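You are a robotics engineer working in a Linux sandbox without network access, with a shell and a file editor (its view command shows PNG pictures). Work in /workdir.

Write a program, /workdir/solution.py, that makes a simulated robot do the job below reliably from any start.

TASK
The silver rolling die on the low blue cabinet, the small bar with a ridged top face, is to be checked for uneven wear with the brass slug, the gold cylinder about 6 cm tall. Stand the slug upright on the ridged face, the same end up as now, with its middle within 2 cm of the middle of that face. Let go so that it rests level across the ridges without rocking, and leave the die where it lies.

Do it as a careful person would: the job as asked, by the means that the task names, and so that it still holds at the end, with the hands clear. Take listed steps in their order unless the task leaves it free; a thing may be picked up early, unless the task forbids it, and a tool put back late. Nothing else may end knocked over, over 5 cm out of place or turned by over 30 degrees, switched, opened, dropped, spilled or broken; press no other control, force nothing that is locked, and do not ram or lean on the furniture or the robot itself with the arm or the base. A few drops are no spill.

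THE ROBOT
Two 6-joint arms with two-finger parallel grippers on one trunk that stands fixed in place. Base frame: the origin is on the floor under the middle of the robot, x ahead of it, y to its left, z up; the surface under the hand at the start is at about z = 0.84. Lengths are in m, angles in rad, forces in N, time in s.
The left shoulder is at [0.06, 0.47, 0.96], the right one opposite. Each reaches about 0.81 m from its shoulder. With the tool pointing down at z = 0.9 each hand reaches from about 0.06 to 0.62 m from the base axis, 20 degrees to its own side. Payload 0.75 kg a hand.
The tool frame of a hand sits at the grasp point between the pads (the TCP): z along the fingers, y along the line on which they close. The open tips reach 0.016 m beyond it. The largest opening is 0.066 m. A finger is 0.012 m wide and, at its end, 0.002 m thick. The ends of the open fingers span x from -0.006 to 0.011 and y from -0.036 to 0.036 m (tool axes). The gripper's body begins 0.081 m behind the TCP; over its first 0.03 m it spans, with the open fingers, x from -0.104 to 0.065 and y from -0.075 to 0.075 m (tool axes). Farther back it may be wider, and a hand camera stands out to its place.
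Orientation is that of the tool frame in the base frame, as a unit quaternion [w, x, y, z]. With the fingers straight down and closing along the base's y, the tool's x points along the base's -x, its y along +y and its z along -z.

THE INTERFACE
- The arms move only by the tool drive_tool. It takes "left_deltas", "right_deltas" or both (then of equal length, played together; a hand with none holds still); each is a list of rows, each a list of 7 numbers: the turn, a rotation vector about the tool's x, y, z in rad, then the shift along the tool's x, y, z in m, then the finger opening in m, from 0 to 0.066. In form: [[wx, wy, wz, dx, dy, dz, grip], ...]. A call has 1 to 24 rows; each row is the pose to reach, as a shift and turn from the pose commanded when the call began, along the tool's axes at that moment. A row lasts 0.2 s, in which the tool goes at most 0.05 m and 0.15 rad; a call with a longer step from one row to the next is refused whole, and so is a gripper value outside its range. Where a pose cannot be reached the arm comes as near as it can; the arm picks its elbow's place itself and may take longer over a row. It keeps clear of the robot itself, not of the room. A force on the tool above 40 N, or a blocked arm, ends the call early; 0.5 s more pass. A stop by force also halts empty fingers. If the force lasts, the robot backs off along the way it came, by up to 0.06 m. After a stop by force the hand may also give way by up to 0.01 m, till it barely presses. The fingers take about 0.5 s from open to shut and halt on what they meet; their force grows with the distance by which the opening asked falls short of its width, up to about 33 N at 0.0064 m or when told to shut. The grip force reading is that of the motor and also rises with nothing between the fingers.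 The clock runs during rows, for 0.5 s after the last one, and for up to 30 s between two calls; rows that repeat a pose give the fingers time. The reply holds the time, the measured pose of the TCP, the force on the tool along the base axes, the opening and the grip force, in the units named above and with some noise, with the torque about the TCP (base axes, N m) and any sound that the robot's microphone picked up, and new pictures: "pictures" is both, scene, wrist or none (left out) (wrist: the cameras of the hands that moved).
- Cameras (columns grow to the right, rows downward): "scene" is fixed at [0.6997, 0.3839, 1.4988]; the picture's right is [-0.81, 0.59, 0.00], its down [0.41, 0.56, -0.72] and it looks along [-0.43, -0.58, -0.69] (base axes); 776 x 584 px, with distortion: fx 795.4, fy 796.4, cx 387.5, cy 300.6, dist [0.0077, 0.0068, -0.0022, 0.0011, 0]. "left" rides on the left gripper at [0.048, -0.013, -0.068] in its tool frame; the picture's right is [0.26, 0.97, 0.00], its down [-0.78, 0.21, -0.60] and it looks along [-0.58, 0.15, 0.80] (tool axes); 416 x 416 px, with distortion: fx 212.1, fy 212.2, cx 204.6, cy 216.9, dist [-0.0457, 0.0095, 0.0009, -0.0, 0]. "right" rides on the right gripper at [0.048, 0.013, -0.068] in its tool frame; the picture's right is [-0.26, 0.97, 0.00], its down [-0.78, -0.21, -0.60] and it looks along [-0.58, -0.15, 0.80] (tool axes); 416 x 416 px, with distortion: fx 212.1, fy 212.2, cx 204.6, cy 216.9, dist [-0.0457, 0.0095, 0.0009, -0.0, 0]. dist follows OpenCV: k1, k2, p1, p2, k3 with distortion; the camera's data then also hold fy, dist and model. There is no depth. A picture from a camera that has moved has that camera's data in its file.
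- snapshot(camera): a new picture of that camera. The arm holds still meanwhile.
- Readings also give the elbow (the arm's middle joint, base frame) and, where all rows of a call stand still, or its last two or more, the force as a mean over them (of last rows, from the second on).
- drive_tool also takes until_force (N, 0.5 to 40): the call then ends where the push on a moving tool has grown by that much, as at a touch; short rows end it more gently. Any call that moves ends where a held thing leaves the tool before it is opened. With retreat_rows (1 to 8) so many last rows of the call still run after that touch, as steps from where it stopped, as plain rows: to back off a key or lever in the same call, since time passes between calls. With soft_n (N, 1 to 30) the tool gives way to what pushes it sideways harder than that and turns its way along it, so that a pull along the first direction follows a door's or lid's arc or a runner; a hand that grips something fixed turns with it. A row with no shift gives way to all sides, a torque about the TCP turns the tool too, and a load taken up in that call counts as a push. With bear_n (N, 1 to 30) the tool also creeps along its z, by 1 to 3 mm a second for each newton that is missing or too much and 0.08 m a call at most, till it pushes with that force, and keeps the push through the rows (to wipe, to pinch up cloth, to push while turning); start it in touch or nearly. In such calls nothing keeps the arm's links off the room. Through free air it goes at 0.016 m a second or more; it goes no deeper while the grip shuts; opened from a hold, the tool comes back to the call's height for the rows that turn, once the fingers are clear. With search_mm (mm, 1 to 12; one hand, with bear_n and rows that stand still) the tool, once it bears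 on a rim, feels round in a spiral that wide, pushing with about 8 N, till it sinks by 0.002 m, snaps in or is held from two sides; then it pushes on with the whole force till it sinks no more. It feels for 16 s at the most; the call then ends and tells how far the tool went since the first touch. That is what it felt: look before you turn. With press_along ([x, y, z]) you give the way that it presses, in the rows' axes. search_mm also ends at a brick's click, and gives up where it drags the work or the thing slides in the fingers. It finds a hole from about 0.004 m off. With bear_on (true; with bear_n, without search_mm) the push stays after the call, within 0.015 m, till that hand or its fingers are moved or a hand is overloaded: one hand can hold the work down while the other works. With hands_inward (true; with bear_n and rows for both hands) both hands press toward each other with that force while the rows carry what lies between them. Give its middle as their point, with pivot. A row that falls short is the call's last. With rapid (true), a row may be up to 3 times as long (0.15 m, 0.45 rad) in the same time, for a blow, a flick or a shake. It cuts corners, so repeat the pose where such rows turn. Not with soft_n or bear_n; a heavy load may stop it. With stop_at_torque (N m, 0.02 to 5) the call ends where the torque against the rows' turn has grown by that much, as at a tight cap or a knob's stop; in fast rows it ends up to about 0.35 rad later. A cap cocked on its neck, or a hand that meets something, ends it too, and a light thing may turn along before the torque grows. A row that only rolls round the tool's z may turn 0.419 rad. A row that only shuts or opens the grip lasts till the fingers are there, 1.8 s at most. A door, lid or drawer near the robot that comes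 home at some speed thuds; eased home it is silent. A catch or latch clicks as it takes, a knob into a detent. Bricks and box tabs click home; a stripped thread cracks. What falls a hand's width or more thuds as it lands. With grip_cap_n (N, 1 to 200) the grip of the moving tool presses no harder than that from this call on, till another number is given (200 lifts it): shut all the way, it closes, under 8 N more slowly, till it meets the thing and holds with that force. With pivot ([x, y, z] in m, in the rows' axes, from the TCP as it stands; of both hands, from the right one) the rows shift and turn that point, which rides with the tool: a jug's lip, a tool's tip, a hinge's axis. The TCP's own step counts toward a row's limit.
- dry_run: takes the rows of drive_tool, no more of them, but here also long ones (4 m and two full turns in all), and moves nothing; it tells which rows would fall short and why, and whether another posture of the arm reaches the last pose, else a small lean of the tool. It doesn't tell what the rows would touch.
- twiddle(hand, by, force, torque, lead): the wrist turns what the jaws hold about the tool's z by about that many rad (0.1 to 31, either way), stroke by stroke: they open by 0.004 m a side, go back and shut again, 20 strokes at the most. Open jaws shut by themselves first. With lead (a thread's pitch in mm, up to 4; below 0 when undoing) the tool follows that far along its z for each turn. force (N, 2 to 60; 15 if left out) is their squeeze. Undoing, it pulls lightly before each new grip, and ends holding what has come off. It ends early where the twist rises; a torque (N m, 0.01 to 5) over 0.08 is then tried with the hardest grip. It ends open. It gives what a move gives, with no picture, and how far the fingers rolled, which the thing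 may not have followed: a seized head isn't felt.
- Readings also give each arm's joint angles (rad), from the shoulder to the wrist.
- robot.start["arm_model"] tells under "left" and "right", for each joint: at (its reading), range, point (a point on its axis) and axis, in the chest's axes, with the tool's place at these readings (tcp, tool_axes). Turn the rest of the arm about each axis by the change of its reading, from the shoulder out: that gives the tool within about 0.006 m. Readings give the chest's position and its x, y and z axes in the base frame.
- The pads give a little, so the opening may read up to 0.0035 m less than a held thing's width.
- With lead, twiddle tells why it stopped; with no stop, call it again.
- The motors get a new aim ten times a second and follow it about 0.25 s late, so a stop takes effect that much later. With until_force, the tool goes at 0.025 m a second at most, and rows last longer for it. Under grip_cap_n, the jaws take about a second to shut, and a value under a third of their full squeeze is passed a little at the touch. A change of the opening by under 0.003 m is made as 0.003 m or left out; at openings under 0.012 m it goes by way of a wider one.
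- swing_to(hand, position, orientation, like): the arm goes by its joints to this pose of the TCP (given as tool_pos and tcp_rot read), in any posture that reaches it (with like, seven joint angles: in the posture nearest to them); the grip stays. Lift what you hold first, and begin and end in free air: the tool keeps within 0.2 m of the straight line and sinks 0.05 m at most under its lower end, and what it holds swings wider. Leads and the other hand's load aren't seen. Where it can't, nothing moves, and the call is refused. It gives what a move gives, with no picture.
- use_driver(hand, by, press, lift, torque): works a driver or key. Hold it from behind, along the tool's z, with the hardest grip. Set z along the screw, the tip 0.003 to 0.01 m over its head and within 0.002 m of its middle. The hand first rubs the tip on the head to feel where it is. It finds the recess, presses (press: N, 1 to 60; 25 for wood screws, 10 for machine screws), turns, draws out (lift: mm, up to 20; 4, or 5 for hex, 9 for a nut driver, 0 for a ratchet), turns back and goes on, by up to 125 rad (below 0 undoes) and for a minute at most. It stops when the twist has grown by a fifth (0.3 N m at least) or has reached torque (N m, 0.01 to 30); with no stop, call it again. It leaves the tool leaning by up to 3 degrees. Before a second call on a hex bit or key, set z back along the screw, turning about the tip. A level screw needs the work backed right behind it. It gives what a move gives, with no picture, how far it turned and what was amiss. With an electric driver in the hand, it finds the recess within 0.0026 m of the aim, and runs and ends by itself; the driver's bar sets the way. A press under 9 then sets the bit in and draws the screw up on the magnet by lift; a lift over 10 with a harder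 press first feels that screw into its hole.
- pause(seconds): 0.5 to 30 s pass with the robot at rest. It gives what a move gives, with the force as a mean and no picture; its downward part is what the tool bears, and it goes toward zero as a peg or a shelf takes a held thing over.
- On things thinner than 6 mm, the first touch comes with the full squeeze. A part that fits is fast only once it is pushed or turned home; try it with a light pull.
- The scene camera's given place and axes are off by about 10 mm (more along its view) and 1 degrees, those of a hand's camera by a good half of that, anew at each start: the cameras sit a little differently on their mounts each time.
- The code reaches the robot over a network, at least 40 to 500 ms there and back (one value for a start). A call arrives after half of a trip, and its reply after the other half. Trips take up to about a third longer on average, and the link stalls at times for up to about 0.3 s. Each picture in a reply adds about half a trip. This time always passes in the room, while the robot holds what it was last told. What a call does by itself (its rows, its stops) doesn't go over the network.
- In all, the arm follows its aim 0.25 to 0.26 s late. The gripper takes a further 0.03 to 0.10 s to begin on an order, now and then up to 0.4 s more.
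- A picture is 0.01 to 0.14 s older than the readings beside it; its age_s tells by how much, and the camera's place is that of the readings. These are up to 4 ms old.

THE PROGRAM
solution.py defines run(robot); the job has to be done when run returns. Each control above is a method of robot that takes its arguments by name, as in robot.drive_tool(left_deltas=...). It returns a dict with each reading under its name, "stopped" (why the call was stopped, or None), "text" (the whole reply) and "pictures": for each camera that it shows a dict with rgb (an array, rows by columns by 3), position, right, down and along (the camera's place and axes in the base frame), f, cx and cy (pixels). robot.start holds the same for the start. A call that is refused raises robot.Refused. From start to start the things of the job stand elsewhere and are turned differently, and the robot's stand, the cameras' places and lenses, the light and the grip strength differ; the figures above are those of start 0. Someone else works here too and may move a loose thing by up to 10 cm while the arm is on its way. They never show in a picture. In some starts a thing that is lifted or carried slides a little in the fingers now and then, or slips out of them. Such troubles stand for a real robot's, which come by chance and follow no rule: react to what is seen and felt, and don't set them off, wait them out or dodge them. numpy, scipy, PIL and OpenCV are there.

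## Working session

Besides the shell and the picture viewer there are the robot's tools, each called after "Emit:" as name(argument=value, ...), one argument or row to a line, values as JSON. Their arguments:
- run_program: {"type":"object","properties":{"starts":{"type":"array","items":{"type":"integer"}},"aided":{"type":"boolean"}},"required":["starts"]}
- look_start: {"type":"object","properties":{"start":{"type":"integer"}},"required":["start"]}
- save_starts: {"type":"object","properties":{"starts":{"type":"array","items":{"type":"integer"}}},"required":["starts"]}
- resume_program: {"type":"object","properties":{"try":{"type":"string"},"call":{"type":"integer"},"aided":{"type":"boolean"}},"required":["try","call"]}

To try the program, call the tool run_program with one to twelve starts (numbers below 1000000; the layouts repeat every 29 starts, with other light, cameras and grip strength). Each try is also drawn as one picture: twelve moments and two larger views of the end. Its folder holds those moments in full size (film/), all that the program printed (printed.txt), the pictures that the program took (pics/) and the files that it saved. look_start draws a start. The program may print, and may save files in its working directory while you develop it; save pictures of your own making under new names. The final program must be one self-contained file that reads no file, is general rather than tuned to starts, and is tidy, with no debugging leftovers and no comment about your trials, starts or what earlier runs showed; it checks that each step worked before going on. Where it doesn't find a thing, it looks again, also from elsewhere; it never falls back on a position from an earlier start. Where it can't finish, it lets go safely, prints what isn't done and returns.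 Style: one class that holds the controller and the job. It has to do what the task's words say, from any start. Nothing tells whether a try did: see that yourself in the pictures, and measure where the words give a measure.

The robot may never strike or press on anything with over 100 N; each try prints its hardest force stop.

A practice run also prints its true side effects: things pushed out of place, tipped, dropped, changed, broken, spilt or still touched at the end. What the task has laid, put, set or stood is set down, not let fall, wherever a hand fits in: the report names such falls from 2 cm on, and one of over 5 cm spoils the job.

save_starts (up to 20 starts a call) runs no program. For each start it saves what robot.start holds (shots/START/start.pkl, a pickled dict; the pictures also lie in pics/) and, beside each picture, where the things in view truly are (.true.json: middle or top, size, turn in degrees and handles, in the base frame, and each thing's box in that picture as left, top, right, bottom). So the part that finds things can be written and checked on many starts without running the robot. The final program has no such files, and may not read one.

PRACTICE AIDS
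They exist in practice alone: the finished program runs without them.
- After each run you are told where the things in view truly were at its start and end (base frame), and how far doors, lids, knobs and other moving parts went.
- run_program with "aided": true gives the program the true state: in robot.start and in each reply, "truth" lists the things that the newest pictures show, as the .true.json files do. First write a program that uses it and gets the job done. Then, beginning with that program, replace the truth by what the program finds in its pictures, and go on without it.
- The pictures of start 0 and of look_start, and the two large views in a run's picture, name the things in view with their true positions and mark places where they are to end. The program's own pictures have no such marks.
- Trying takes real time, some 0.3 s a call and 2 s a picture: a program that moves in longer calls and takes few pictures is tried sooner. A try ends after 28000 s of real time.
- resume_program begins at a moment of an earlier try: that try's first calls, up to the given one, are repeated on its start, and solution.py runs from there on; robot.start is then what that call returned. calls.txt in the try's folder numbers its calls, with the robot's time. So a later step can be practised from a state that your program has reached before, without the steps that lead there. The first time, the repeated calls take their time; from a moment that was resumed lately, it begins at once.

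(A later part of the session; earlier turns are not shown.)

Emit:
run_program(
  starts=[142653,184495,762402,116913,268201,103054,479028,782419,550895,517215],
  aided=false,
)

```text
start 142653: the program ran to its end; ended at 44 s after 28 calls; force stops 0; side effects: none; picture: runs/023_start142653/film.png
truly, at the start (base frame, m): brass slug middle [0.544, -0.181, 0.87], turned -136.0 degrees; rolling die middle [0.51, -0.089, 0.851], turned -39.0 degrees; steel plate middle [0.471, -0.225, 0.847], turned -86.0 degrees; M10 screw blank middle [0.385, -0.427, 0.868], turned -90.0 degrees; M10 screw blank middle [0.46, -0.427, 0.868], turned -90.0 degrees; parts bin middle [0.46, -0.455, 0.877], turned -90.0 degrees; M10 screw blank middle [0.385, -0.483, 0.868], turned -90.0 degrees; M10 screw blank middle [0.535, -0.427, 0.868], turned -90.0 degrees; M10 screw blank middle [0.46, -0.483, 0.868], turned -90.0 degrees; steel plate middle [0.632, -0.223, 0.847], turned -84.0 degrees; M10 screw blank middle [0.535, -0.483, 0.868], turned -90.0 degrees; roller cabinet dies drawer middle [0.468, -0.303, 0.69], slid to 0.0 (shut 0.0, open 0.36)
truly, at the end (base frame, m): brass slug middle [0.515, -0.083, 0.892], turned -126.0 degrees; rolling die middle [0.51, -0.089, 0.851], turned -39.0 degrees; steel plate middle [0.471, -0.225, 0.847], turned -86.0 degrees; steel plate middle [0.632, -0.223, 0.847], turned -84.0 degrees; M10 screw blank middle [0.46, -0.427, 0.868], turned -90.0 degrees; M10 screw blank middle [0.385, -0.427, 0.868], turned -90.0 degrees; M10 screw blank middle [0.535, -0.427, 0.868], turned -90.0 degrees; parts bin middle [0.46, -0.455, 0.877], turned -90.0 degrees; roller cabinet dies drawer middle [0.468, -0.303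, 0.69], slid to 0.0 (shut 0.0, open 0.36); M10 screw blank middle [0.46, -0.483, 0.868], turned -90.0 degrees; M10 screw blank middle [0.385, -0.483, 0.868], turned -90.0 degrees; M10 screw blank middle [0.535, -0.483, 0.868], turned -90.0 degrees
truly, parts that move: roller cabinet dies drawer slides from 0 (shut) to 360 (open) mm: 0 at the start, 0 to 0 on the way, 0 at the end; roller cabinet keys drawer slides from 0 (shut) to 360 (open) mm: 0 at the start, 0 to 0 on the way, 0 at the end
Done: the slug stands on the die, 8 mm from the middle of its face.

start 184495: the program ran to its end; ended at 51 s after 28 calls; force stops 0; side effects: none; picture: runs/023_start184495/film.png
truly, at the start (base frame, m): brass slug middle [0.557, -0.132, 0.87], turned 101.0 degrees; rolling die middle [0.519, -0.028, 0.851], turned 110.0 degrees; steel plate middle [0.463, -0.268, 0.847], turned -86.0 degrees; M10 screw blank middle [0.435, -0.377, 0.868], turned -90.0 degrees; M10 screw blank middle [0.51, -0.377, 0.868], turned -90.0 degrees; M10 screw blank middle [0.435, -0.433, 0.868], turned -90.0 degrees; parts bin middle [0.51, -0.405, 0.877], turned -90.0 degrees; M10 screw blank middle [0.585, -0.377, 0.868], turned -90.0 degrees; steel plate middle [0.624, -0.266, 0.847], turned -84.0 degrees; M10 screw blank middle [0.585, -0.433, 0.868], turned -90.0 degrees; roller cabinet dies drawer middle [0.518, -0.253, 0.69], slid to 0.0 (shut 0.0, open 0.36)
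truly, at the end (base frame, m): brass slug middle [0.522, -0.024, 0.892], turned 112.0 degrees; rolling die middle [0.519, -0.028, 0.851], turned 110.0 degrees; steel plate middle [0.463, -0.268, 0.847], turned -86.0 degrees; steel plate middle [0.624, -0.266, 0.847], turned -84.0 degrees; parts bin middle [0.51, -0.405, 0.877], turned -90.0 degrees; roller cabinet dies drawer middle [0.518, -0.253, 0.69], slid to 0.0 (shut 0.0, open 0.36)
truly, parts that move: roller cabinet dies drawer slides from 0 (shut) to 360 (open) mm: 0 at the start, 0 to 0 on the way, 0 at the end; roller cabinet keys drawer slides from 0 (shut) to 360 (open) mm: 0 at the start, 0 to 0 on the way, 0 at the end
Done: the slug stands on the die, 6 mm from the middle of its face.

start 762402: the program ran to its end; ended at 40 s after 28 calls; force stops 0; side effects: none; picture: runs/023_start762402/film.png
truly, at the start (base frame, m): brass slug middle [0.458, -0.217, 0.87], turned -157.0 degrees; rolling die middle [0.471, -0.129, 0.851], turned -122.0 degrees; steel plate middle [0.363, -0.311, 0.847], turned -86.0 degrees; M10 screw blank middle [0.335, -0.427, 0.868], turned -90.0 degrees; M10 screw blank middle [0.41, -0.427, 0.868], turned -90.0 degrees; M10 screw blank middle [0.335, -0.483, 0.868], turned -90.0 degrees; parts bin middle [0.41, -0.455, 0.877], turned -90.0 degrees; M10 screw blank middle [0.41, -0.483, 0.868], turned -90.0 degrees; M10 screw blank middle [0.485, -0.427, 0.868], turned -90.0 degrees; steel plate middle [0.524, -0.31, 0.847], turned -84.0 degrees; M10 screw blank middle [0.485, -0.483, 0.868], turned -90.0 degrees
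truly, at the end (base frame, m): brass slug middle [0.473, -0.128, 0.892], turned -147.0 degrees; rolling die middle [0.471, -0.129, 0.851], turned -122.0 degrees; steel plate middle [0.363, -0.311, 0.847], turned -86.0 degrees; steel plate middle [0.524, -0.31, 0.847], turned -84.0 degrees; M10 screw blank middle [0.41, -0.427, 0.868], turned -90.0 degrees; M10 screw blank middle [0.335, -0.427, 0.868], turned -90.0 degrees; M10 screw blank middle [0.485, -0.427, 0.868], turned -90.0 degrees; parts bin middle [0.41, -0.455, 0.877], turned -90.0 degrees; M10 screw blank middle [0.41, -0.483, 0.868], turned -90.0 degrees; M10 screw blank middle [0.335, -0.483, 0.868], turned -90.0 degrees; M10 screw blank middle [0.485, -0.483, 0.868], turned -90.0 degrees
truly, parts that move: roller cabinet dies drawer slides from 0 (shut) to 360 (open) mm: 0 at the start, 0 to 0 on the way, 0 at the end; roller cabinet keys drawer slides from 0 (shut) to 360 (open) mm: 0 at the start, 0 to 0 on the way, 0 at the end
Done: the slug stands on the die, 4 mm from the middle of its face.

start 116913: the program ran to its end; ended at 44 s after 27 calls; force stops 0; side effects: none; picture: runs/023_start116913/film.png
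truly, at the start (base frame, m): brass slug middle [0.42, -0.208, 0.87], turned -150.0 degrees; rolling die middle [0.332, -0.19, 0.851], turned 80.0 degrees; M10 screw blank middle [0.385, -0.477, 0.868], turned -90.0 degrees; steel plate middle [0.413, -0.31, 0.847], turned -86.0 degrees; M10 screw blank middle [0.385, -0.533, 0.868], turned -90.0 degrees; M10 screw blank middle [0.46, -0.477, 0.868], turned -90.0 degrees; parts bin middle [0.46, -0.505, 0.877], turned -90.0 degrees; M10 screw blank middle [0.46, -0.533, 0.868], turned -90.0 degrees; M10 screw blank middle [0.535, -0.477, 0.868], turned -90.0 degrees; M10 screw blank middle [0.535, -0.533, 0.868], turned -90.0 degrees; steel plate middle [0.574, -0.309, 0.847], turned -84.0 degrees
truly, at the end (base frame, m): brass slug middle [0.334, -0.19, 0.892], turned -144.0 degrees; rolling die middle [0.332, -0.19, 0.851], turned 79.0 degrees; steel plate middle [0.413, -0.31, 0.847], turned -86.0 degrees; M10 screw blank middle [0.385, -0.477, 0.868], turned -90.0 degrees; M10 screw blank middle [0.46, -0.477, 0.868], turned -90.0 degrees; M10 screw blank middle [0.385, -0.533, 0.868], turned -90.0 degrees; parts bin middle [0.46, -0.505, 0.877], turned -90.0 degrees; steel plate middle [0.574, -0.309, 0.847], turned -84.0 degrees; M10 screw blank middle [0.46, -0.533, 0.868], turned -90.0 degrees; M10 screw blank middle [0.535, -0.477, 0.868], turned -90.0 degrees; roller cabinet dies drawer middle [0.468, -0.352, 0.69], slid to 0.0 (shut 0.0, open 0.36); M10 screw blank middle [0.535, -0.533, 0.868], turned -90.0 degrees
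truly, parts that move: roller cabinet dies drawer slides from 0 (shut) to 360 (open) mm: 0 at the start, 0 to 0 on the way, 0 at the end
Done: the slug stands on the die, 4 mm from the middle of its face.

start 268201: the program ran to its end; ended at 49 s after 31 calls; force stops 0; side effects: none; picture: runs/023_start268201/film.png
truly, at the start (base frame, m): brass slug middle [0.494, -0.007, 0.87], turned -9.0 degrees; rolling die middle [0.469, -0.194, 0.851], turned 63.0 degrees; steel plate middle [0.413, -0.317, 0.847], turned -86.0 degrees; M10 screw blank middle [0.385, -0.427, 0.868], turned -90.0 degrees; M10 screw blank middle [0.385, -0.483, 0.868], turned -90.0 degrees; parts bin middle [0.46, -0.455, 0.877], turned -90.0 degrees; steel plate middle [0.574, -0.315, 0.847], turned -84.0 degrees
truly, at the end (base frame, m): brass slug middle [0.471, -0.19, 0.892], turned -23.0 degrees; rolling die middle [0.469, -0.194, 0.851], turned 63.0 degrees; steel plate middle [0.413, -0.317, 0.847], turned -86.0 degrees; steel plate middle [0.574, -0.315, 0.847], turned -84.0 degrees; parts bin middle [0.46, -0.455, 0.877], turned -90.0 degrees
truly, parts that move: roller cabinet dies drawer slides from 0 (shut) to 360 (open) mm: 0 at the start, 0 to 0 on the way, 0 at the end
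Done: the slug stands on the die, 5 mm from the middle of its face.

start 103054: the program ran to its end; ended at 46 s after 27 calls; force stops 0; side effects: none; picture: runs/023_start103054/film.png
truly, at the start (base frame, m): brass slug middle [0.387, -0.076, 0.87], turned -158.0 degrees; rolling die middle [0.391, 0.027, 0.851], turned -105.0 degrees; steel plate middle [0.363, -0.269, 0.847], turned -86.0 degrees; steel plate middle [0.524, -0.267, 0.847], turned -84.0 degrees; M10 screw blank middle [0.335, -0.427, 0.868], turned -90.0 degrees; M10 screw blank middle [0.41, -0.427, 0.868], turned -90.0 degrees; parts bin middle [0.41, -0.455, 0.877], turned -90.0 degrees; M10 screw blank middle [0.335, -0.483, 0.868], turned -90.0 degrees
truly, at the end (base frame, m): brass slug middle [0.389, 0.028, 0.892], turned -151.0 degrees; rolling die middle [0.391, 0.027, 0.851], turned -105.0 degrees; steel plate middle [0.363, -0.269, 0.847], turned -86.0 degrees; steel plate middle [0.524, -0.267, 0.847], turned -84.0 degrees; M10 screw blank middle [0.335, -0.427, 0.868], turned -90.0 degrees; M10 screw blank middle [0.41, -0.427, 0.868], turned -90.0 degrees; roller cabinet dies drawer middle [0.418, -0.303, 0.69], slid to 0.0 (shut 0.0, open 0.36); parts bin middle [0.41, -0.455, 0.877], turned -90.0 degrees; M10 screw blank middle [0.335, -0.483, 0.868], turned -90.0 degrees
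truly, parts that move: roller cabinet dies drawer slides from 0 (shut) to 360 (open) mm: 0 at the start, 0 to 0 on the way, 0 at the end; roller cabinet keys drawer slides from 0 (shut) to 360 (open) mm: 0 at the start, 0 to 0 on the way, 0 at the end
Done: the slug stands on the die, 1 mm from the middle of its face.

start 479028: the program ran to its end; ended at 57 s after 29 calls; force stops 0; side effects: none; picture: runs/023_start479028/film.png
truly, at the start (base frame, m): brass slug middle [0.558, -0.09, 0.87], turned -111.0 degrees; rolling die middle [0.312, -0.082, 0.851], turned 121.0 degrees; steel plate middle [0.324, -0.225, 0.847], turned -86.0 degrees; steel plate middle [0.485, -0.223, 0.847], turned -84.0 degrees; M10 screw blank middle [0.41, -0.427, 0.868], turned -90.0 degrees; M10 screw blank middle [0.335, -0.427, 0.868], turned -90.0 degrees; M10 screw blank middle [0.485, -0.427, 0.868], turned -90.0 degrees; parts bin middle [0.41, -0.455, 0.877], turned -90.0 degrees; M10 screw blank middle [0.41, -0.483, 0.868], turned -90.0 degrees; M10 screw blank middle [0.335, -0.483, 0.868], turned -90.0 degrees; M10 screw blank middle [0.485, -0.483, 0.868], turned -90.0 degrees
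truly, at the end (base frame, m): brass slug middle [0.313, -0.079, 0.892], turned -93.0 degrees; rolling die middle [0.312, -0.082, 0.851], turned 121.0 degrees; steel plate middle [0.324, -0.225, 0.847], turned -86.0 degrees; steel plate middle [0.485, -0.223, 0.847], turned -84.0 degrees; M10 screw blank middle [0.335, -0.427, 0.868], turned -90.0 degrees; M10 screw blank middle [0.41, -0.427, 0.868], turned -90.0 degrees; M10 screw blank middle [0.335, -0.483, 0.868], turned -90.0 degrees; parts bin middle [0.41, -0.455, 0.877], turned -90.0 degrees; roller cabinet dies drawer middle [0.418, -0.303, 0.69], slid to 0.0 (shut 0.0, open 0.36); M10 screw blank middle [0.485, -0.427, 0.868], turned -90.0 degrees; M10 screw blank middle [0.41, -0.483, 0.868], turned -90.0 degrees; M10 screw blank middle [0.485, -0.483, 0.868], turned -90.0 degrees
truly, parts that move: roller cabinet dies drawer slides from 0 (shut) to 360 (open) mm: 0 at the start, 0 to 0 on the way, 0 at the end
Done: the slug stands on the die, 6 mm from the middle of its face.

start 782419: the program ran to its end; ended at 42 s after 26 calls; force stops 0; side effects: none; picture: runs/023_start782419/film.png
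truly, at the start (base frame, m): brass slug middle [0.356, 0.039, 0.87], turned -131.0 degrees; rolling die middle [0.419, -0.086, 0.851], turned -128.0 degrees; steel plate middle [0.33, -0.225, 0.847], turned -86.0 degrees; steel plate middle [0.491, -0.223, 0.847], turned -84.0 degrees; M10 screw blank middle [0.385, -0.427, 0.868], turned -90.0 degrees; M10 screw blank middle [0.46, -0.427, 0.868], turned -90.0 degrees; M10 screw blank middle [0.385, -0.483, 0.868], turned -90.0 degrees; parts bin middle [0.46, -0.455, 0.877], turned -90.0 degrees
truly, at the end (base frame, m): brass slug middle [0.422, -0.084, 0.892], turned -145.0 degrees; rolling die middle [0.419, -0.086, 0.851], turned -128.0 degrees; steel plate middle [0.33, -0.225, 0.847], turned -86.0 degrees; steel plate middle [0.491, -0.223, 0.847], turned -84.0 degrees; M10 screw blank middle [0.385, -0.427, 0.868], turned -90.0 degrees; M10 screw blank middle [0.46, -0.427, 0.868], turned -90.0 degrees; parts bin middle [0.46, -0.455, 0.877], turned -90.0 degrees; roller cabinet dies drawer middle [0.468, -0.303, 0.69], slid to 0.0 (shut 0.0, open 0.36)
truly, parts that move: roller cabinet dies drawer slides from 0 (shut) to 360 (open) mm: 0 at the start, 0 to 0 on the way, 0 at the end; roller cabinet keys drawer slides from 0 (shut) to 360 (open) mm: 0 at the start, 0 to 0 on the way, 0 at the end
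Done: the slug stands on the die, 4 mm from the middle of its face.

start 550895: the program ran to its end; ended at 54 s after 35 calls; force stops 0; side effects: none; picture: runs/023_start550895/film.png
truly, at the start (base frame, m): brass slug middle [0.516, 0.068, 0.87], turned -7.0 degrees; rolling die middle [0.414, -0.033, 0.851], turned -67.0 degrees; steel plate middle [0.429, -0.225, 0.847], turned -86.0 degrees; steel plate middle [0.59, -0.223, 0.847], turned -84.0 degrees; M10 screw blank middle [0.435, -0.427, 0.868], turned -90.0 degrees
truly, at the end (base frame, m): brass slug middle [0.414, -0.031, 0.892], turned -14.0 degrees; rolling die middle [0.414, -0.033, 0.851], turned -67.0 degrees; M10 screw blank middle [0.435, -0.483, 0.868], turned -90.0 degrees; M10 screw blank middle [0.435, -0.427, 0.868], turned -90.0 degrees; parts bin middle [0.51, -0.455, 0.877], turned -90.0 degrees; M10 screw blank middle [0.51, -0.483, 0.868], turned -90.0 degrees; M10 screw blank middle [0.51, -0.427, 0.868], turned -90.0 degrees; steel plate middle [0.429, -0.225, 0.847], turned -86.0 degrees; M10 screw blank middle [0.585, -0.483, 0.868], turned -90.0 degrees; M10 screw blank middle [0.585, -0.427, 0.868], turned -90.0 degrees; steel plate middle [0.59, -0.223, 0.847], turned -84.0 degrees
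truly, parts that move: roller cabinet dies drawer slides from 0 (shut) to 360 (open) mm: 0 at the start, 0 to 0 on the way, 0 at the end
Done: the slug stands on the die, 1 mm from the middle of its face.

start 517215: the program ran to its end; ended at 46 s after 28 calls; force stops 0; side effects: none; picture: runs/023_start517215/film.png
truly, at the start (base frame, m): brass slug middle [0.58, 0.033, 0.87], turned 121.0 degrees; rolling die middle [0.406, -0.091, 0.851], turned -80.0 degrees; steel plate middle [0.326, -0.175, 0.847], turned -86.0 degrees; steel plate middle [0.487, -0.173, 0.847], turned -84.0 degrees; M10 screw blank middle [0.385, -0.377, 0.868], turned -90.0 degrees; M10 screw blank middle [0.385, -0.433, 0.868], turned -90.0 degrees; parts bin middle [0.46, -0.405, 0.877], turned -90.0 degrees; roller cabinet dies drawer middle [0.468, -0.252, 0.69], slid to 0.0 (shut 0.0, open 0.36)
truly, at the end (base frame, m): brass slug middle [0.411, -0.092, 0.892], turned 103.0 degrees; rolling die middle [0.406, -0.091, 0.851], turned -80.0 degrees; steel plate middle [0.326, -0.175, 0.847], turned -86.0 degrees; M10 screw blank middle [0.385, -0.433, 0.868], turned -90.0 degrees; steel plate middle [0.487, -0.173, 0.847], turned -84.0 degrees; M10 screw blank middle [0.385, -0.377, 0.868], turned -90.0 degrees; M10 screw blank middle [0.46, -0.433, 0.868], turned -90.0 degrees; parts bin middle [0.46, -0.405, 0.877], turned -90.0 degrees; M10 screw blank middle [0.535, -0.433, 0.868], turned -90.0 degrees; M10 screw blank middle [0.535, -0.377, 0.868], turned -90.0 degrees; roller cabinet dies drawer middle [0.468, -0.252, 0.69], slid to 0.0 (shut 0.0, open 0.36)
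truly, parts that move: roller cabinet dies drawer slides from 0 (shut) to 360 (open) mm: 0 at the start, 0 to 0 on the way, 0 at the end; roller cabinet keys drawer slides from 0 (shut) to 360 (open) mm: 0 at the start, 0 to 0 on the way, 0 at the end
Done: the slug stands on the die, 6 mm from the middle of its face.
```

Emit:
run_program(
  starts=[286921,415346,960788,540318,352053,476988,584815,86577,605303],
  aided=false,
)

```text
start 286921: the program ran to its end; ended at 48 s after 26 calls; force stops 0; side effects: none; picture: runs/024_start286921/film.png
truly, at the start (base frame, m): brass slug middle [0.452, -0.031, 0.87], turned -58.0 degrees; rolling die middle [0.333, -0.051, 0.851], turned 93.0 degrees; steel plate middle [0.378, -0.225, 0.847], turned -86.0 degrees; steel plate middle [0.539, -0.223, 0.847], turned -84.0 degrees; M10 screw blank middle [0.385, -0.427, 0.868], turned -90.0 degrees; parts bin middle [0.46, -0.455, 0.877], turned -90.0 degrees; M10 screw blank middle [0.385, -0.483, 0.868], turned -90.0 degrees; roller cabinet dies drawer middle [0.468, -0.303, 0.69], slid to 0.0 (shut 0.0, open 0.36); M10 screw blank middle [0.535, -0.483, 0.868], turned -90.0 degrees
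truly, at the end (base frame, m): brass slug middle [0.334, -0.049, 0.892], turned -52.0 degrees; rolling die middle [0.333, -0.051, 0.851], turned 93.0 degrees; steel plate middle [0.378, -0.225, 0.847], turned -86.0 degrees; steel plate middle [0.539, -0.223, 0.847], turned -84.0 degrees
truly, parts that move: roller cabinet dies drawer slides from 0 (shut) to 360 (open) mm: 0 at the start, 0 to 0 on the way, 0 at the end
Done: the slug stands on the die, 4 mm from the middle of its face.

start 415346: the program ran to its end; ended at 43 s after 26 calls; force stops 0; side effects: none; picture: runs/024_start415346/film.png
truly, at the start (base frame, m): brass slug middle [0.419, 0.074, 0.87], turned 174.0 degrees; rolling die middle [0.359, -0.05, 0.851], turned 75.0 degrees; steel plate middle [0.352, -0.175, 0.847], turned -86.0 degrees; steel plate middle [0.513, -0.173, 0.847], turned -84.0 degrees; M10 screw blank middle [0.385, -0.377, 0.868], turned -90.0 degrees; M10 screw blank middle [0.46, -0.377, 0.868], turned -90.0 degrees; parts bin middle [0.46, -0.405, 0.877], turned -90.0 degrees; M10 screw blank middle [0.385, -0.433, 0.868], turned -90.0 degrees; M10 screw blank middle [0.46, -0.433, 0.868], turned -90.0 degrees; roller cabinet dies drawer middle [0.468, -0.253, 0.69], slid to 0.0 (shut 0.0, open 0.36)
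truly, at the end (base frame, m): brass slug middle [0.359, -0.053, 0.892], turned 161.0 degrees; rolling die middle [0.359, -0.05, 0.851], turned 75.0 degrees; M10 screw blank middle [0.385, -0.433, 0.868], turned -90.0 degrees; steel plate middle [0.352, -0.175, 0.847], turned -86.0 degrees; M10 screw blank middle [0.385, -0.377, 0.868], turned -90.0 degrees; M10 screw blank middle [0.46, -0.433, 0.868], turned -90.0 degrees; parts bin middle [0.46, -0.405, 0.877], turned -90.0 degrees; M10 screw blank middle [0.46, -0.377, 0.868], turned -90.0 degrees; steel plate middle [0.513, -0.173, 0.847], turned -84.0 degrees; M10 screw blank middle [0.535, -0.433, 0.868], turned -90.0 degrees; M10 screw blank middle [0.535, -0.377, 0.868], turned -90.0 degrees; roller cabinet dies drawer middle [0.468, -0.253, 0.69], slid to 0.0 (shut 0.0, open 0.36)
truly, parts that move: roller cabinet dies drawer slides from 0 (shut) to 360 (open) mm: 0 at the start, 0 to 0 on the way, 0 at the end; roller cabinet keys drawer slides from 0 (shut) to 360 (open) mm: 0 at the start, 0 to 0 on the way, 0 at the end
Done: the slug stands on the die, 4 mm from the middle of its face.

start 960788: the program ran to its end; ended at 44 s after 30 calls; force stops 0; side effects: none; picture: runs/024_start960788/film.png
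truly, at the start (base frame, m): brass slug middle [0.587, -0.086, 0.87], turned 78.0 degrees; rolling die middle [0.352, -0.067, 0.851], turned -175.0 degrees; steel plate middle [0.352, -0.225, 0.847], turned -86.0 degrees; steel plate middle [0.513, -0.223, 0.847], turned -84.0 degrees; M10 screw blank middle [0.385, -0.427, 0.868], turned -90.0 degrees; M10 screw blank middle [0.46, -0.427, 0.868], turned -90.0 degrees; M10 screw blank middle [0.385, -0.483, 0.868], turned -90.0 degrees; parts bin middle [0.46, -0.455, 0.877], turned -90.0 degrees; M10 screw blank middle [0.535, -0.427, 0.868], turned -90.0 degrees; M10 screw blank middle [0.46, -0.483, 0.868], turned -90.0 degrees
truly, at the end (base frame, m): brass slug middle [0.353, -0.065, 0.892], turned 98.0 degrees; rolling die middle [0.352, -0.067, 0.851], turned -175.0 degrees; steel plate middle [0.352, -0.225, 0.847], turned -86.0 degrees; steel plate middle [0.513, -0.223, 0.847], turned -84.0 degrees; M10 screw blank middle [0.385, -0.427, 0.868], turned -90.0 degrees; M10 screw blank middle [0.46, -0.427, 0.868], turned -90.0 degrees; M10 screw blank middle [0.385, -0.483, 0.868], turned -90.0 degrees; parts bin middle [0.46, -0.455, 0.877], turned -90.0 degrees; roller cabinet dies drawer middle [0.468, -0.303, 0.69], slid to 0.0 (shut 0.0, open 0.36); M10 screw blank middle [0.46, -0.483, 0.868], turned -90.0 degrees
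truly, parts that move: roller cabinet dies drawer slides from 0 (shut) to 360 (open) mm: 0 at the start, 0 to 0 on the way, 0 at the end; roller cabinet keys drawer slides from 0 (shut) to 360 (open) mm: 0 at the start, 0 to 0 on the way, 0 at the end
Done: the slug stands on the die, 4 mm from the middle of its face.

start 540318: the program ran to its end; ended at 43 s after 26 calls; force stops 0; side effects: none; picture: runs/024_start540318/film.png
truly, at the start (base frame, m): brass slug middle [0.502, 0.001, 0.87], turned 9.0 degrees; rolling die middle [0.386, -0.097, 0.851], turned -104.0 degrees; steel plate middle [0.413, -0.292, 0.847], turned -86.0 degrees; M10 screw blank middle [0.385, -0.427, 0.868], turned -90.0 degrees; steel plate middle [0.574, -0.29, 0.847], turned -84.0 degrees; M10 screw blank middle [0.385, -0.483, 0.868], turned -90.0 degrees; parts bin middle [0.46, -0.455, 0.877], turned -90.0 degrees
truly, at the end (base frame, m): brass slug middle [0.389, -0.094, 0.892], turned 12.0 degrees; rolling die middle [0.386, -0.097, 0.851], turned -104.0 degrees; steel plate middle [0.413, -0.292, 0.847], turned -86.0 degrees; M10 screw blank middle [0.385, -0.427, 0.868], turned -90.0 degrees; steel plate middle [0.574, -0.29, 0.847], turned -84.0 degrees; parts bin middle [0.46, -0.455, 0.877], turned -90.0 degrees
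truly, parts that move: roller cabinet dies drawer slides from 0 (shut) to 360 (open) mm: 0 at the start, 0 to 0 on the way, 0 at the end
Done: the slug stands on the die, 5 mm from the middle of its face.

start 352053: the program ran to its end; ended at 41 s after 26 calls; force stops 0; side effects: none; picture: runs/024_start352053/film.png
truly, at the start (base frame, m): brass slug middle [0.504, -0.043, 0.87], turned 60.0 degrees; rolling die middle [0.414, -0.043, 0.851], turned -58.0 degrees; steel plate middle [0.406, -0.275, 0.847], turned -86.0 degrees; steel plate middle [0.567, -0.273, 0.847], turned -84.0 degrees; parts bin middle [0.41, -0.505, 0.877], turned -90.0 degrees; roller cabinet dies drawer middle [0.418, -0.352, 0.69], slid to 0.0 (shut 0.0, open 0.36)
truly, at the end (base frame, m): brass slug middle [0.416, -0.039, 0.892], turned 71.0 degrees; rolling die middle [0.414, -0.043, 0.851], turned -58.0 degrees; steel plate middle [0.406, -0.275, 0.847], turned -86.0 degrees; steel plate middle [0.567, -0.273, 0.847], turned -84.0 degrees
truly, parts that move: roller cabinet dies drawer slides from 0 (shut) to 360 (open) mm: 0 at the start, 0 to 0 on the way, 0 at the end
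Done: the slug stands on the die, 5 mm from the middle of its face.

start 476988: the program ran to its end; ended at 46 s after 29 calls; force stops 0; side effects: none; picture: runs/024_start476988/film.png
truly, at the start (base frame, m): brass slug middle [0.522, 0.004, 0.87], turned -14.0 degrees; rolling die middle [0.378, -0.026, 0.851], turned 76.0 degrees; steel plate middle [0.333, -0.225, 0.847], turned -86.0 degrees; steel plate middle [0.494, -0.223, 0.847], turned -84.0 degrees; M10 screw blank middle [0.385, -0.427, 0.868], turned -90.0 degrees; parts bin middle [0.46, -0.455, 0.877], turned -90.0 degrees; M10 screw blank middle [0.385, -0.483, 0.868], turned -90.0 degrees; roller cabinet dies drawer middle [0.468, -0.303, 0.69], slid to 0.0 (shut 0.0, open 0.36)
truly, at the end (base frame, m): brass slug middle [0.38, -0.028, 0.892], turned -27.0 degrees; rolling die middle [0.378, -0.026, 0.851], turned 76.0 degrees; M10 screw blank middle [0.385, -0.483, 0.868], turned -90.0 degrees; M10 screw blank middle [0.385, -0.427, 0.868], turned -90.0 degrees; parts bin middle [0.46, -0.455, 0.877], turned -90.0 degrees; M10 screw blank middle [0.46, -0.483, 0.868], turned -90.0 degrees; M10 screw blank middle [0.46, -0.427, 0.868], turned -90.0 degrees; steel plate middle [0.333, -0.225, 0.847], turned -86.0 degrees; M10 screw blank middle [0.535, -0.483, 0.868], turned -90.0 degrees; M10 screw blank middle [0.535, -0.427, 0.868], turned -90.0 degrees; steel plate middle [0.494, -0.223, 0.847], turned -84.0 degrees
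truly, parts that move: roller cabinet dies drawer slides from 0 (shut) to 360 (open) mm: 0 at the start, 0 to 0 on the way, 0 at the end
Done: the slug stands on the die, 5 mm from the middle of its face.

start 584815: the program ran to its end; ended at 49 s after 31 calls; force stops 0; side effects: none; picture: runs/024_start584815/film.png
truly, at the start (base frame, m): brass slug middle [0.608, -0.041, 0.87], turned 145.0 degrees; rolling die middle [0.354, -0.061, 0.851], turned -68.0 degrees; steel plate middle [0.326, -0.225, 0.847], turned -86.0 degrees; steel plate middle [0.487, -0.223, 0.847], turned -84.0 degrees; M10 screw blank middle [0.385, -0.427, 0.868], turned -90.0 degrees; M10 screw blank middle [0.46, -0.427, 0.868], turned -90.0 degrees; parts bin middle [0.46, -0.455, 0.877], turned -90.0 degrees; M10 screw blank middle [0.385, -0.483, 0.868], turned -90.0 degrees; M10 screw blank middle [0.46, -0.483, 0.868], turned -90.0 degrees; roller cabinet dies drawer middle [0.468, -0.303, 0.69], slid to 0.0 (shut 0.0, open 0.36)
truly, at the end (base frame, m): brass slug middle [0.354, -0.058, 0.892], turned 160.0 degrees; rolling die middle [0.354, -0.061, 0.851], turned -68.0 degrees; steel plate middle [0.326, -0.225, 0.847], turned -86.0 degrees; steel plate middle [0.487, -0.223, 0.847], turned -84.0 degrees; roller cabinet dies drawer middle [0.468, -0.303, 0.69], slid to 0.0 (shut 0.0, open 0.36)
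truly, parts that move: roller cabinet dies drawer slides from 0 (shut) to 360 (open) mm: 0 at the start, 0 to 0 on the way, 0 at the end; roller cabinet keys drawer slides from 0 (shut) to 360 (open) mm: 0 at the start, 0 to 0 on the way, 0 at the end
Done: the slug stands on the die, 4 mm from the middle of its face.

start 86577: the program ran to its end; ended at 46 s after 29 calls; force stops 0; side effects: none; picture: runs/024_start86577/film.png
truly, at the start (base frame, m): brass slug middle [0.508, -0.049, 0.87], turned 9.0 degrees; rolling die middle [0.33, -0.066, 0.851], turned -118.0 degrees; steel plate middle [0.327, -0.225, 0.847], turned -86.0 degrees; steel plate middle [0.488, -0.223, 0.847], turned -84.0 degrees; M10 screw blank middle [0.385, -0.427, 0.868], turned -90.0 degrees; M10 screw blank middle [0.46, -0.427, 0.868], turned -90.0 degrees; M10 screw blank middle [0.385, -0.483, 0.868], turned -90.0 degrees; parts bin middle [0.46, -0.455, 0.877], turned -90.0 degrees; M10 screw blank middle [0.535, -0.427, 0.868], turned -90.0 degrees
truly, at the end (base frame, m): brass slug middle [0.334, -0.064, 0.892], turned 31.0 degrees; rolling die middle [0.33, -0.066, 0.851], turned -118.0 degrees; steel plate middle [0.327, -0.225, 0.847], turned -86.0 degrees; steel plate middle [0.488, -0.223, 0.847], turned -84.0 degrees; M10 screw blank middle [0.385, -0.427, 0.868], turned -90.0 degrees; parts bin middle [0.46, -0.455, 0.877], turned -90.0 degrees; roller cabinet dies drawer middle [0.468, -0.303, 0.69], slid to 0.0 (shut 0.0, open 0.36)
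truly, parts that move: roller cabinet dies drawer slides from 0 (shut) to 360 (open) mm: 0 at the start, 0 to 0 on the way, 0 at the end; roller cabinet keys drawer slides from 0 (shut) to 360 (open) mm: 0 at the start, 0 to 0 on the way, 0 at the end
Done: the slug stands on the die, 6 mm from the middle of its face.

start 605303: the program ran to its end; ended at 45 s after 30 calls; force stops 0; side effects: none; picture: runs/024_start605303/film.png
truly, at the start (base frame, m): brass slug middle [0.566, -0.128, 0.87], turned 160.0 degrees; rolling die middle [0.377, 0.036, 0.851], turned -159.0 degrees; M10 screw blank middle [0.385, -0.433, 0.868], turned -90.0 degrees; parts bin middle [0.46, -0.405, 0.877], turned -90.0 degrees; M10 screw blank middle [0.385, -0.377, 0.868], turned -90.0 degrees; steel plate middle [0.475, -0.175, 0.847], turned -86.0 degrees; M10 screw blank middle [0.46, -0.377, 0.868], turned -90.0 degrees
truly, at the end (base frame, m): brass slug middle [0.381, 0.04, 0.892], turned -176.0 degrees; rolling die middle [0.377, 0.036, 0.851], turned -159.0 degrees; steel plate middle [0.475, -0.175, 0.847], turned -86.0 degrees; M10 screw blank middle [0.385, -0.377, 0.868], turned -90.0 degrees; steel plate middle [0.636, -0.173, 0.847], turned -84.0 degrees; M10 screw blank middle [0.46, -0.377, 0.868], turned -90.0 degrees; roller cabinet dies drawer middle [0.468, -0.252, 0.69], slid to 0.0 (shut 0.0, open 0.36); parts bin middle [0.46, -0.405, 0.877], turned -90.0 degrees; M10 screw blank middle [0.385, -0.433, 0.868], turned -90.0 degrees
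truly, parts that move: roller cabinet dies drawer slides from 0 (shut) to 360 (open) mm: 0 at the start, 0 to 0 on the way, 0 at the end; roller cabinet keys drawer slides from 0 (shut) to 360 (open) mm: 0 at the start, 0 to 0 on the way, 0 at the end
Done: the slug stands on the die, 7 mm from the middle of its face.
```

View /workdir/runs/023_start142653/film.png

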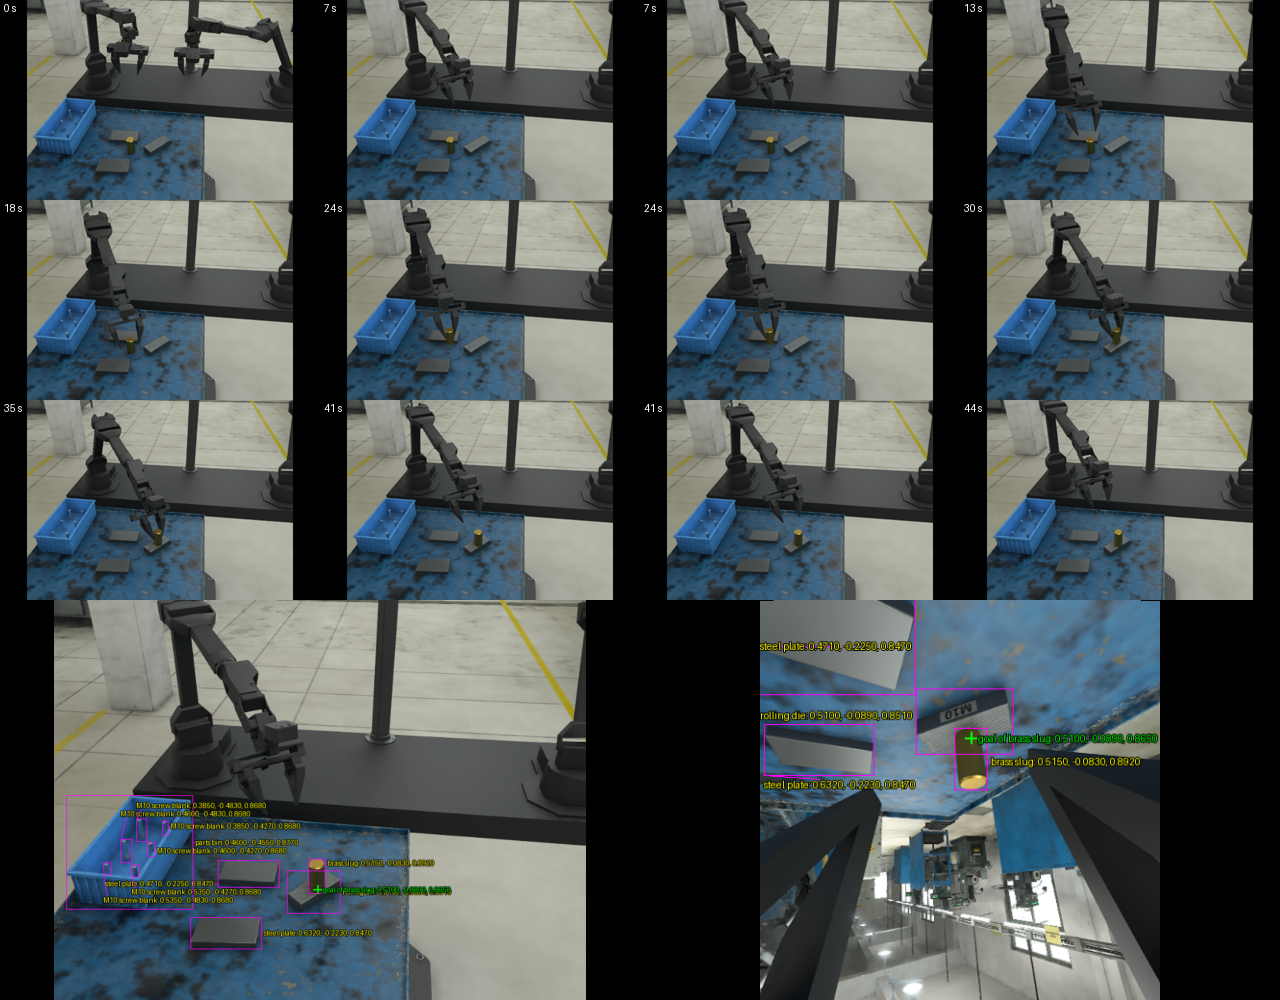

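View /workdir/runs/024_start605303/film.png

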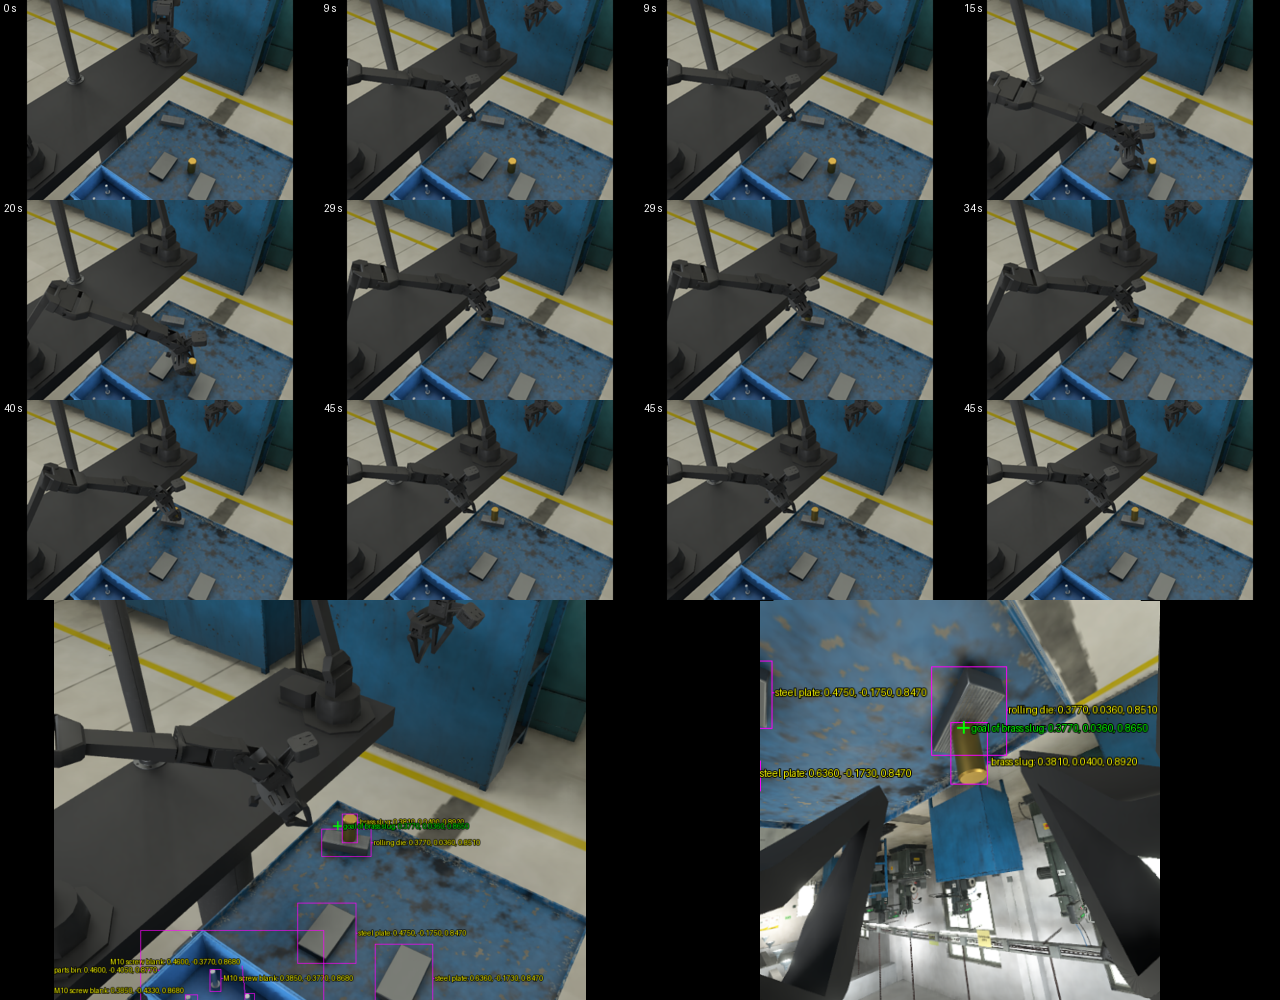

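```bash
cd /workdir; cmp solution.py dev/job.py && echo same; tail -5 solution.py; cat runs/02[234]_*/printed.txt | grep -vc '^Done'; cat runs/02[234]_*/printed.txt | grep -c '^Done'; grep -n '#' solution.py
```

```text
same
        print('Not done: the slug does not stand on the middle of the die.')


def run(robot):
    SlugOnDie(robot).run()
0
29
37:LIFT_RADIUS = 0.66    # from the shoulder; the slug is drawn in to here before it is lifted
38:CARRY_RADIUS = 0.70   # the farthest that an arm bears the slug
39:CARRY_HEIGHT = 0.04   # of the slug's foot over the cabinet
40:TOLERANCE = 0.013     # between the middles of slug and die
287:        self.held = None       # the slug in the tool's frame
289:        self.plumb = UP        # the standing slug's axis, as the arm's readings have it
290:        self.middle = None     # of the cabinet's top
291:        self.plates = []       # the other things that lie on the cabinet
292:        self.mistaken = []     # what the scene camera showed and a hand camera did not
294:    # The arm
416:    # Looking
506:    # The job
```

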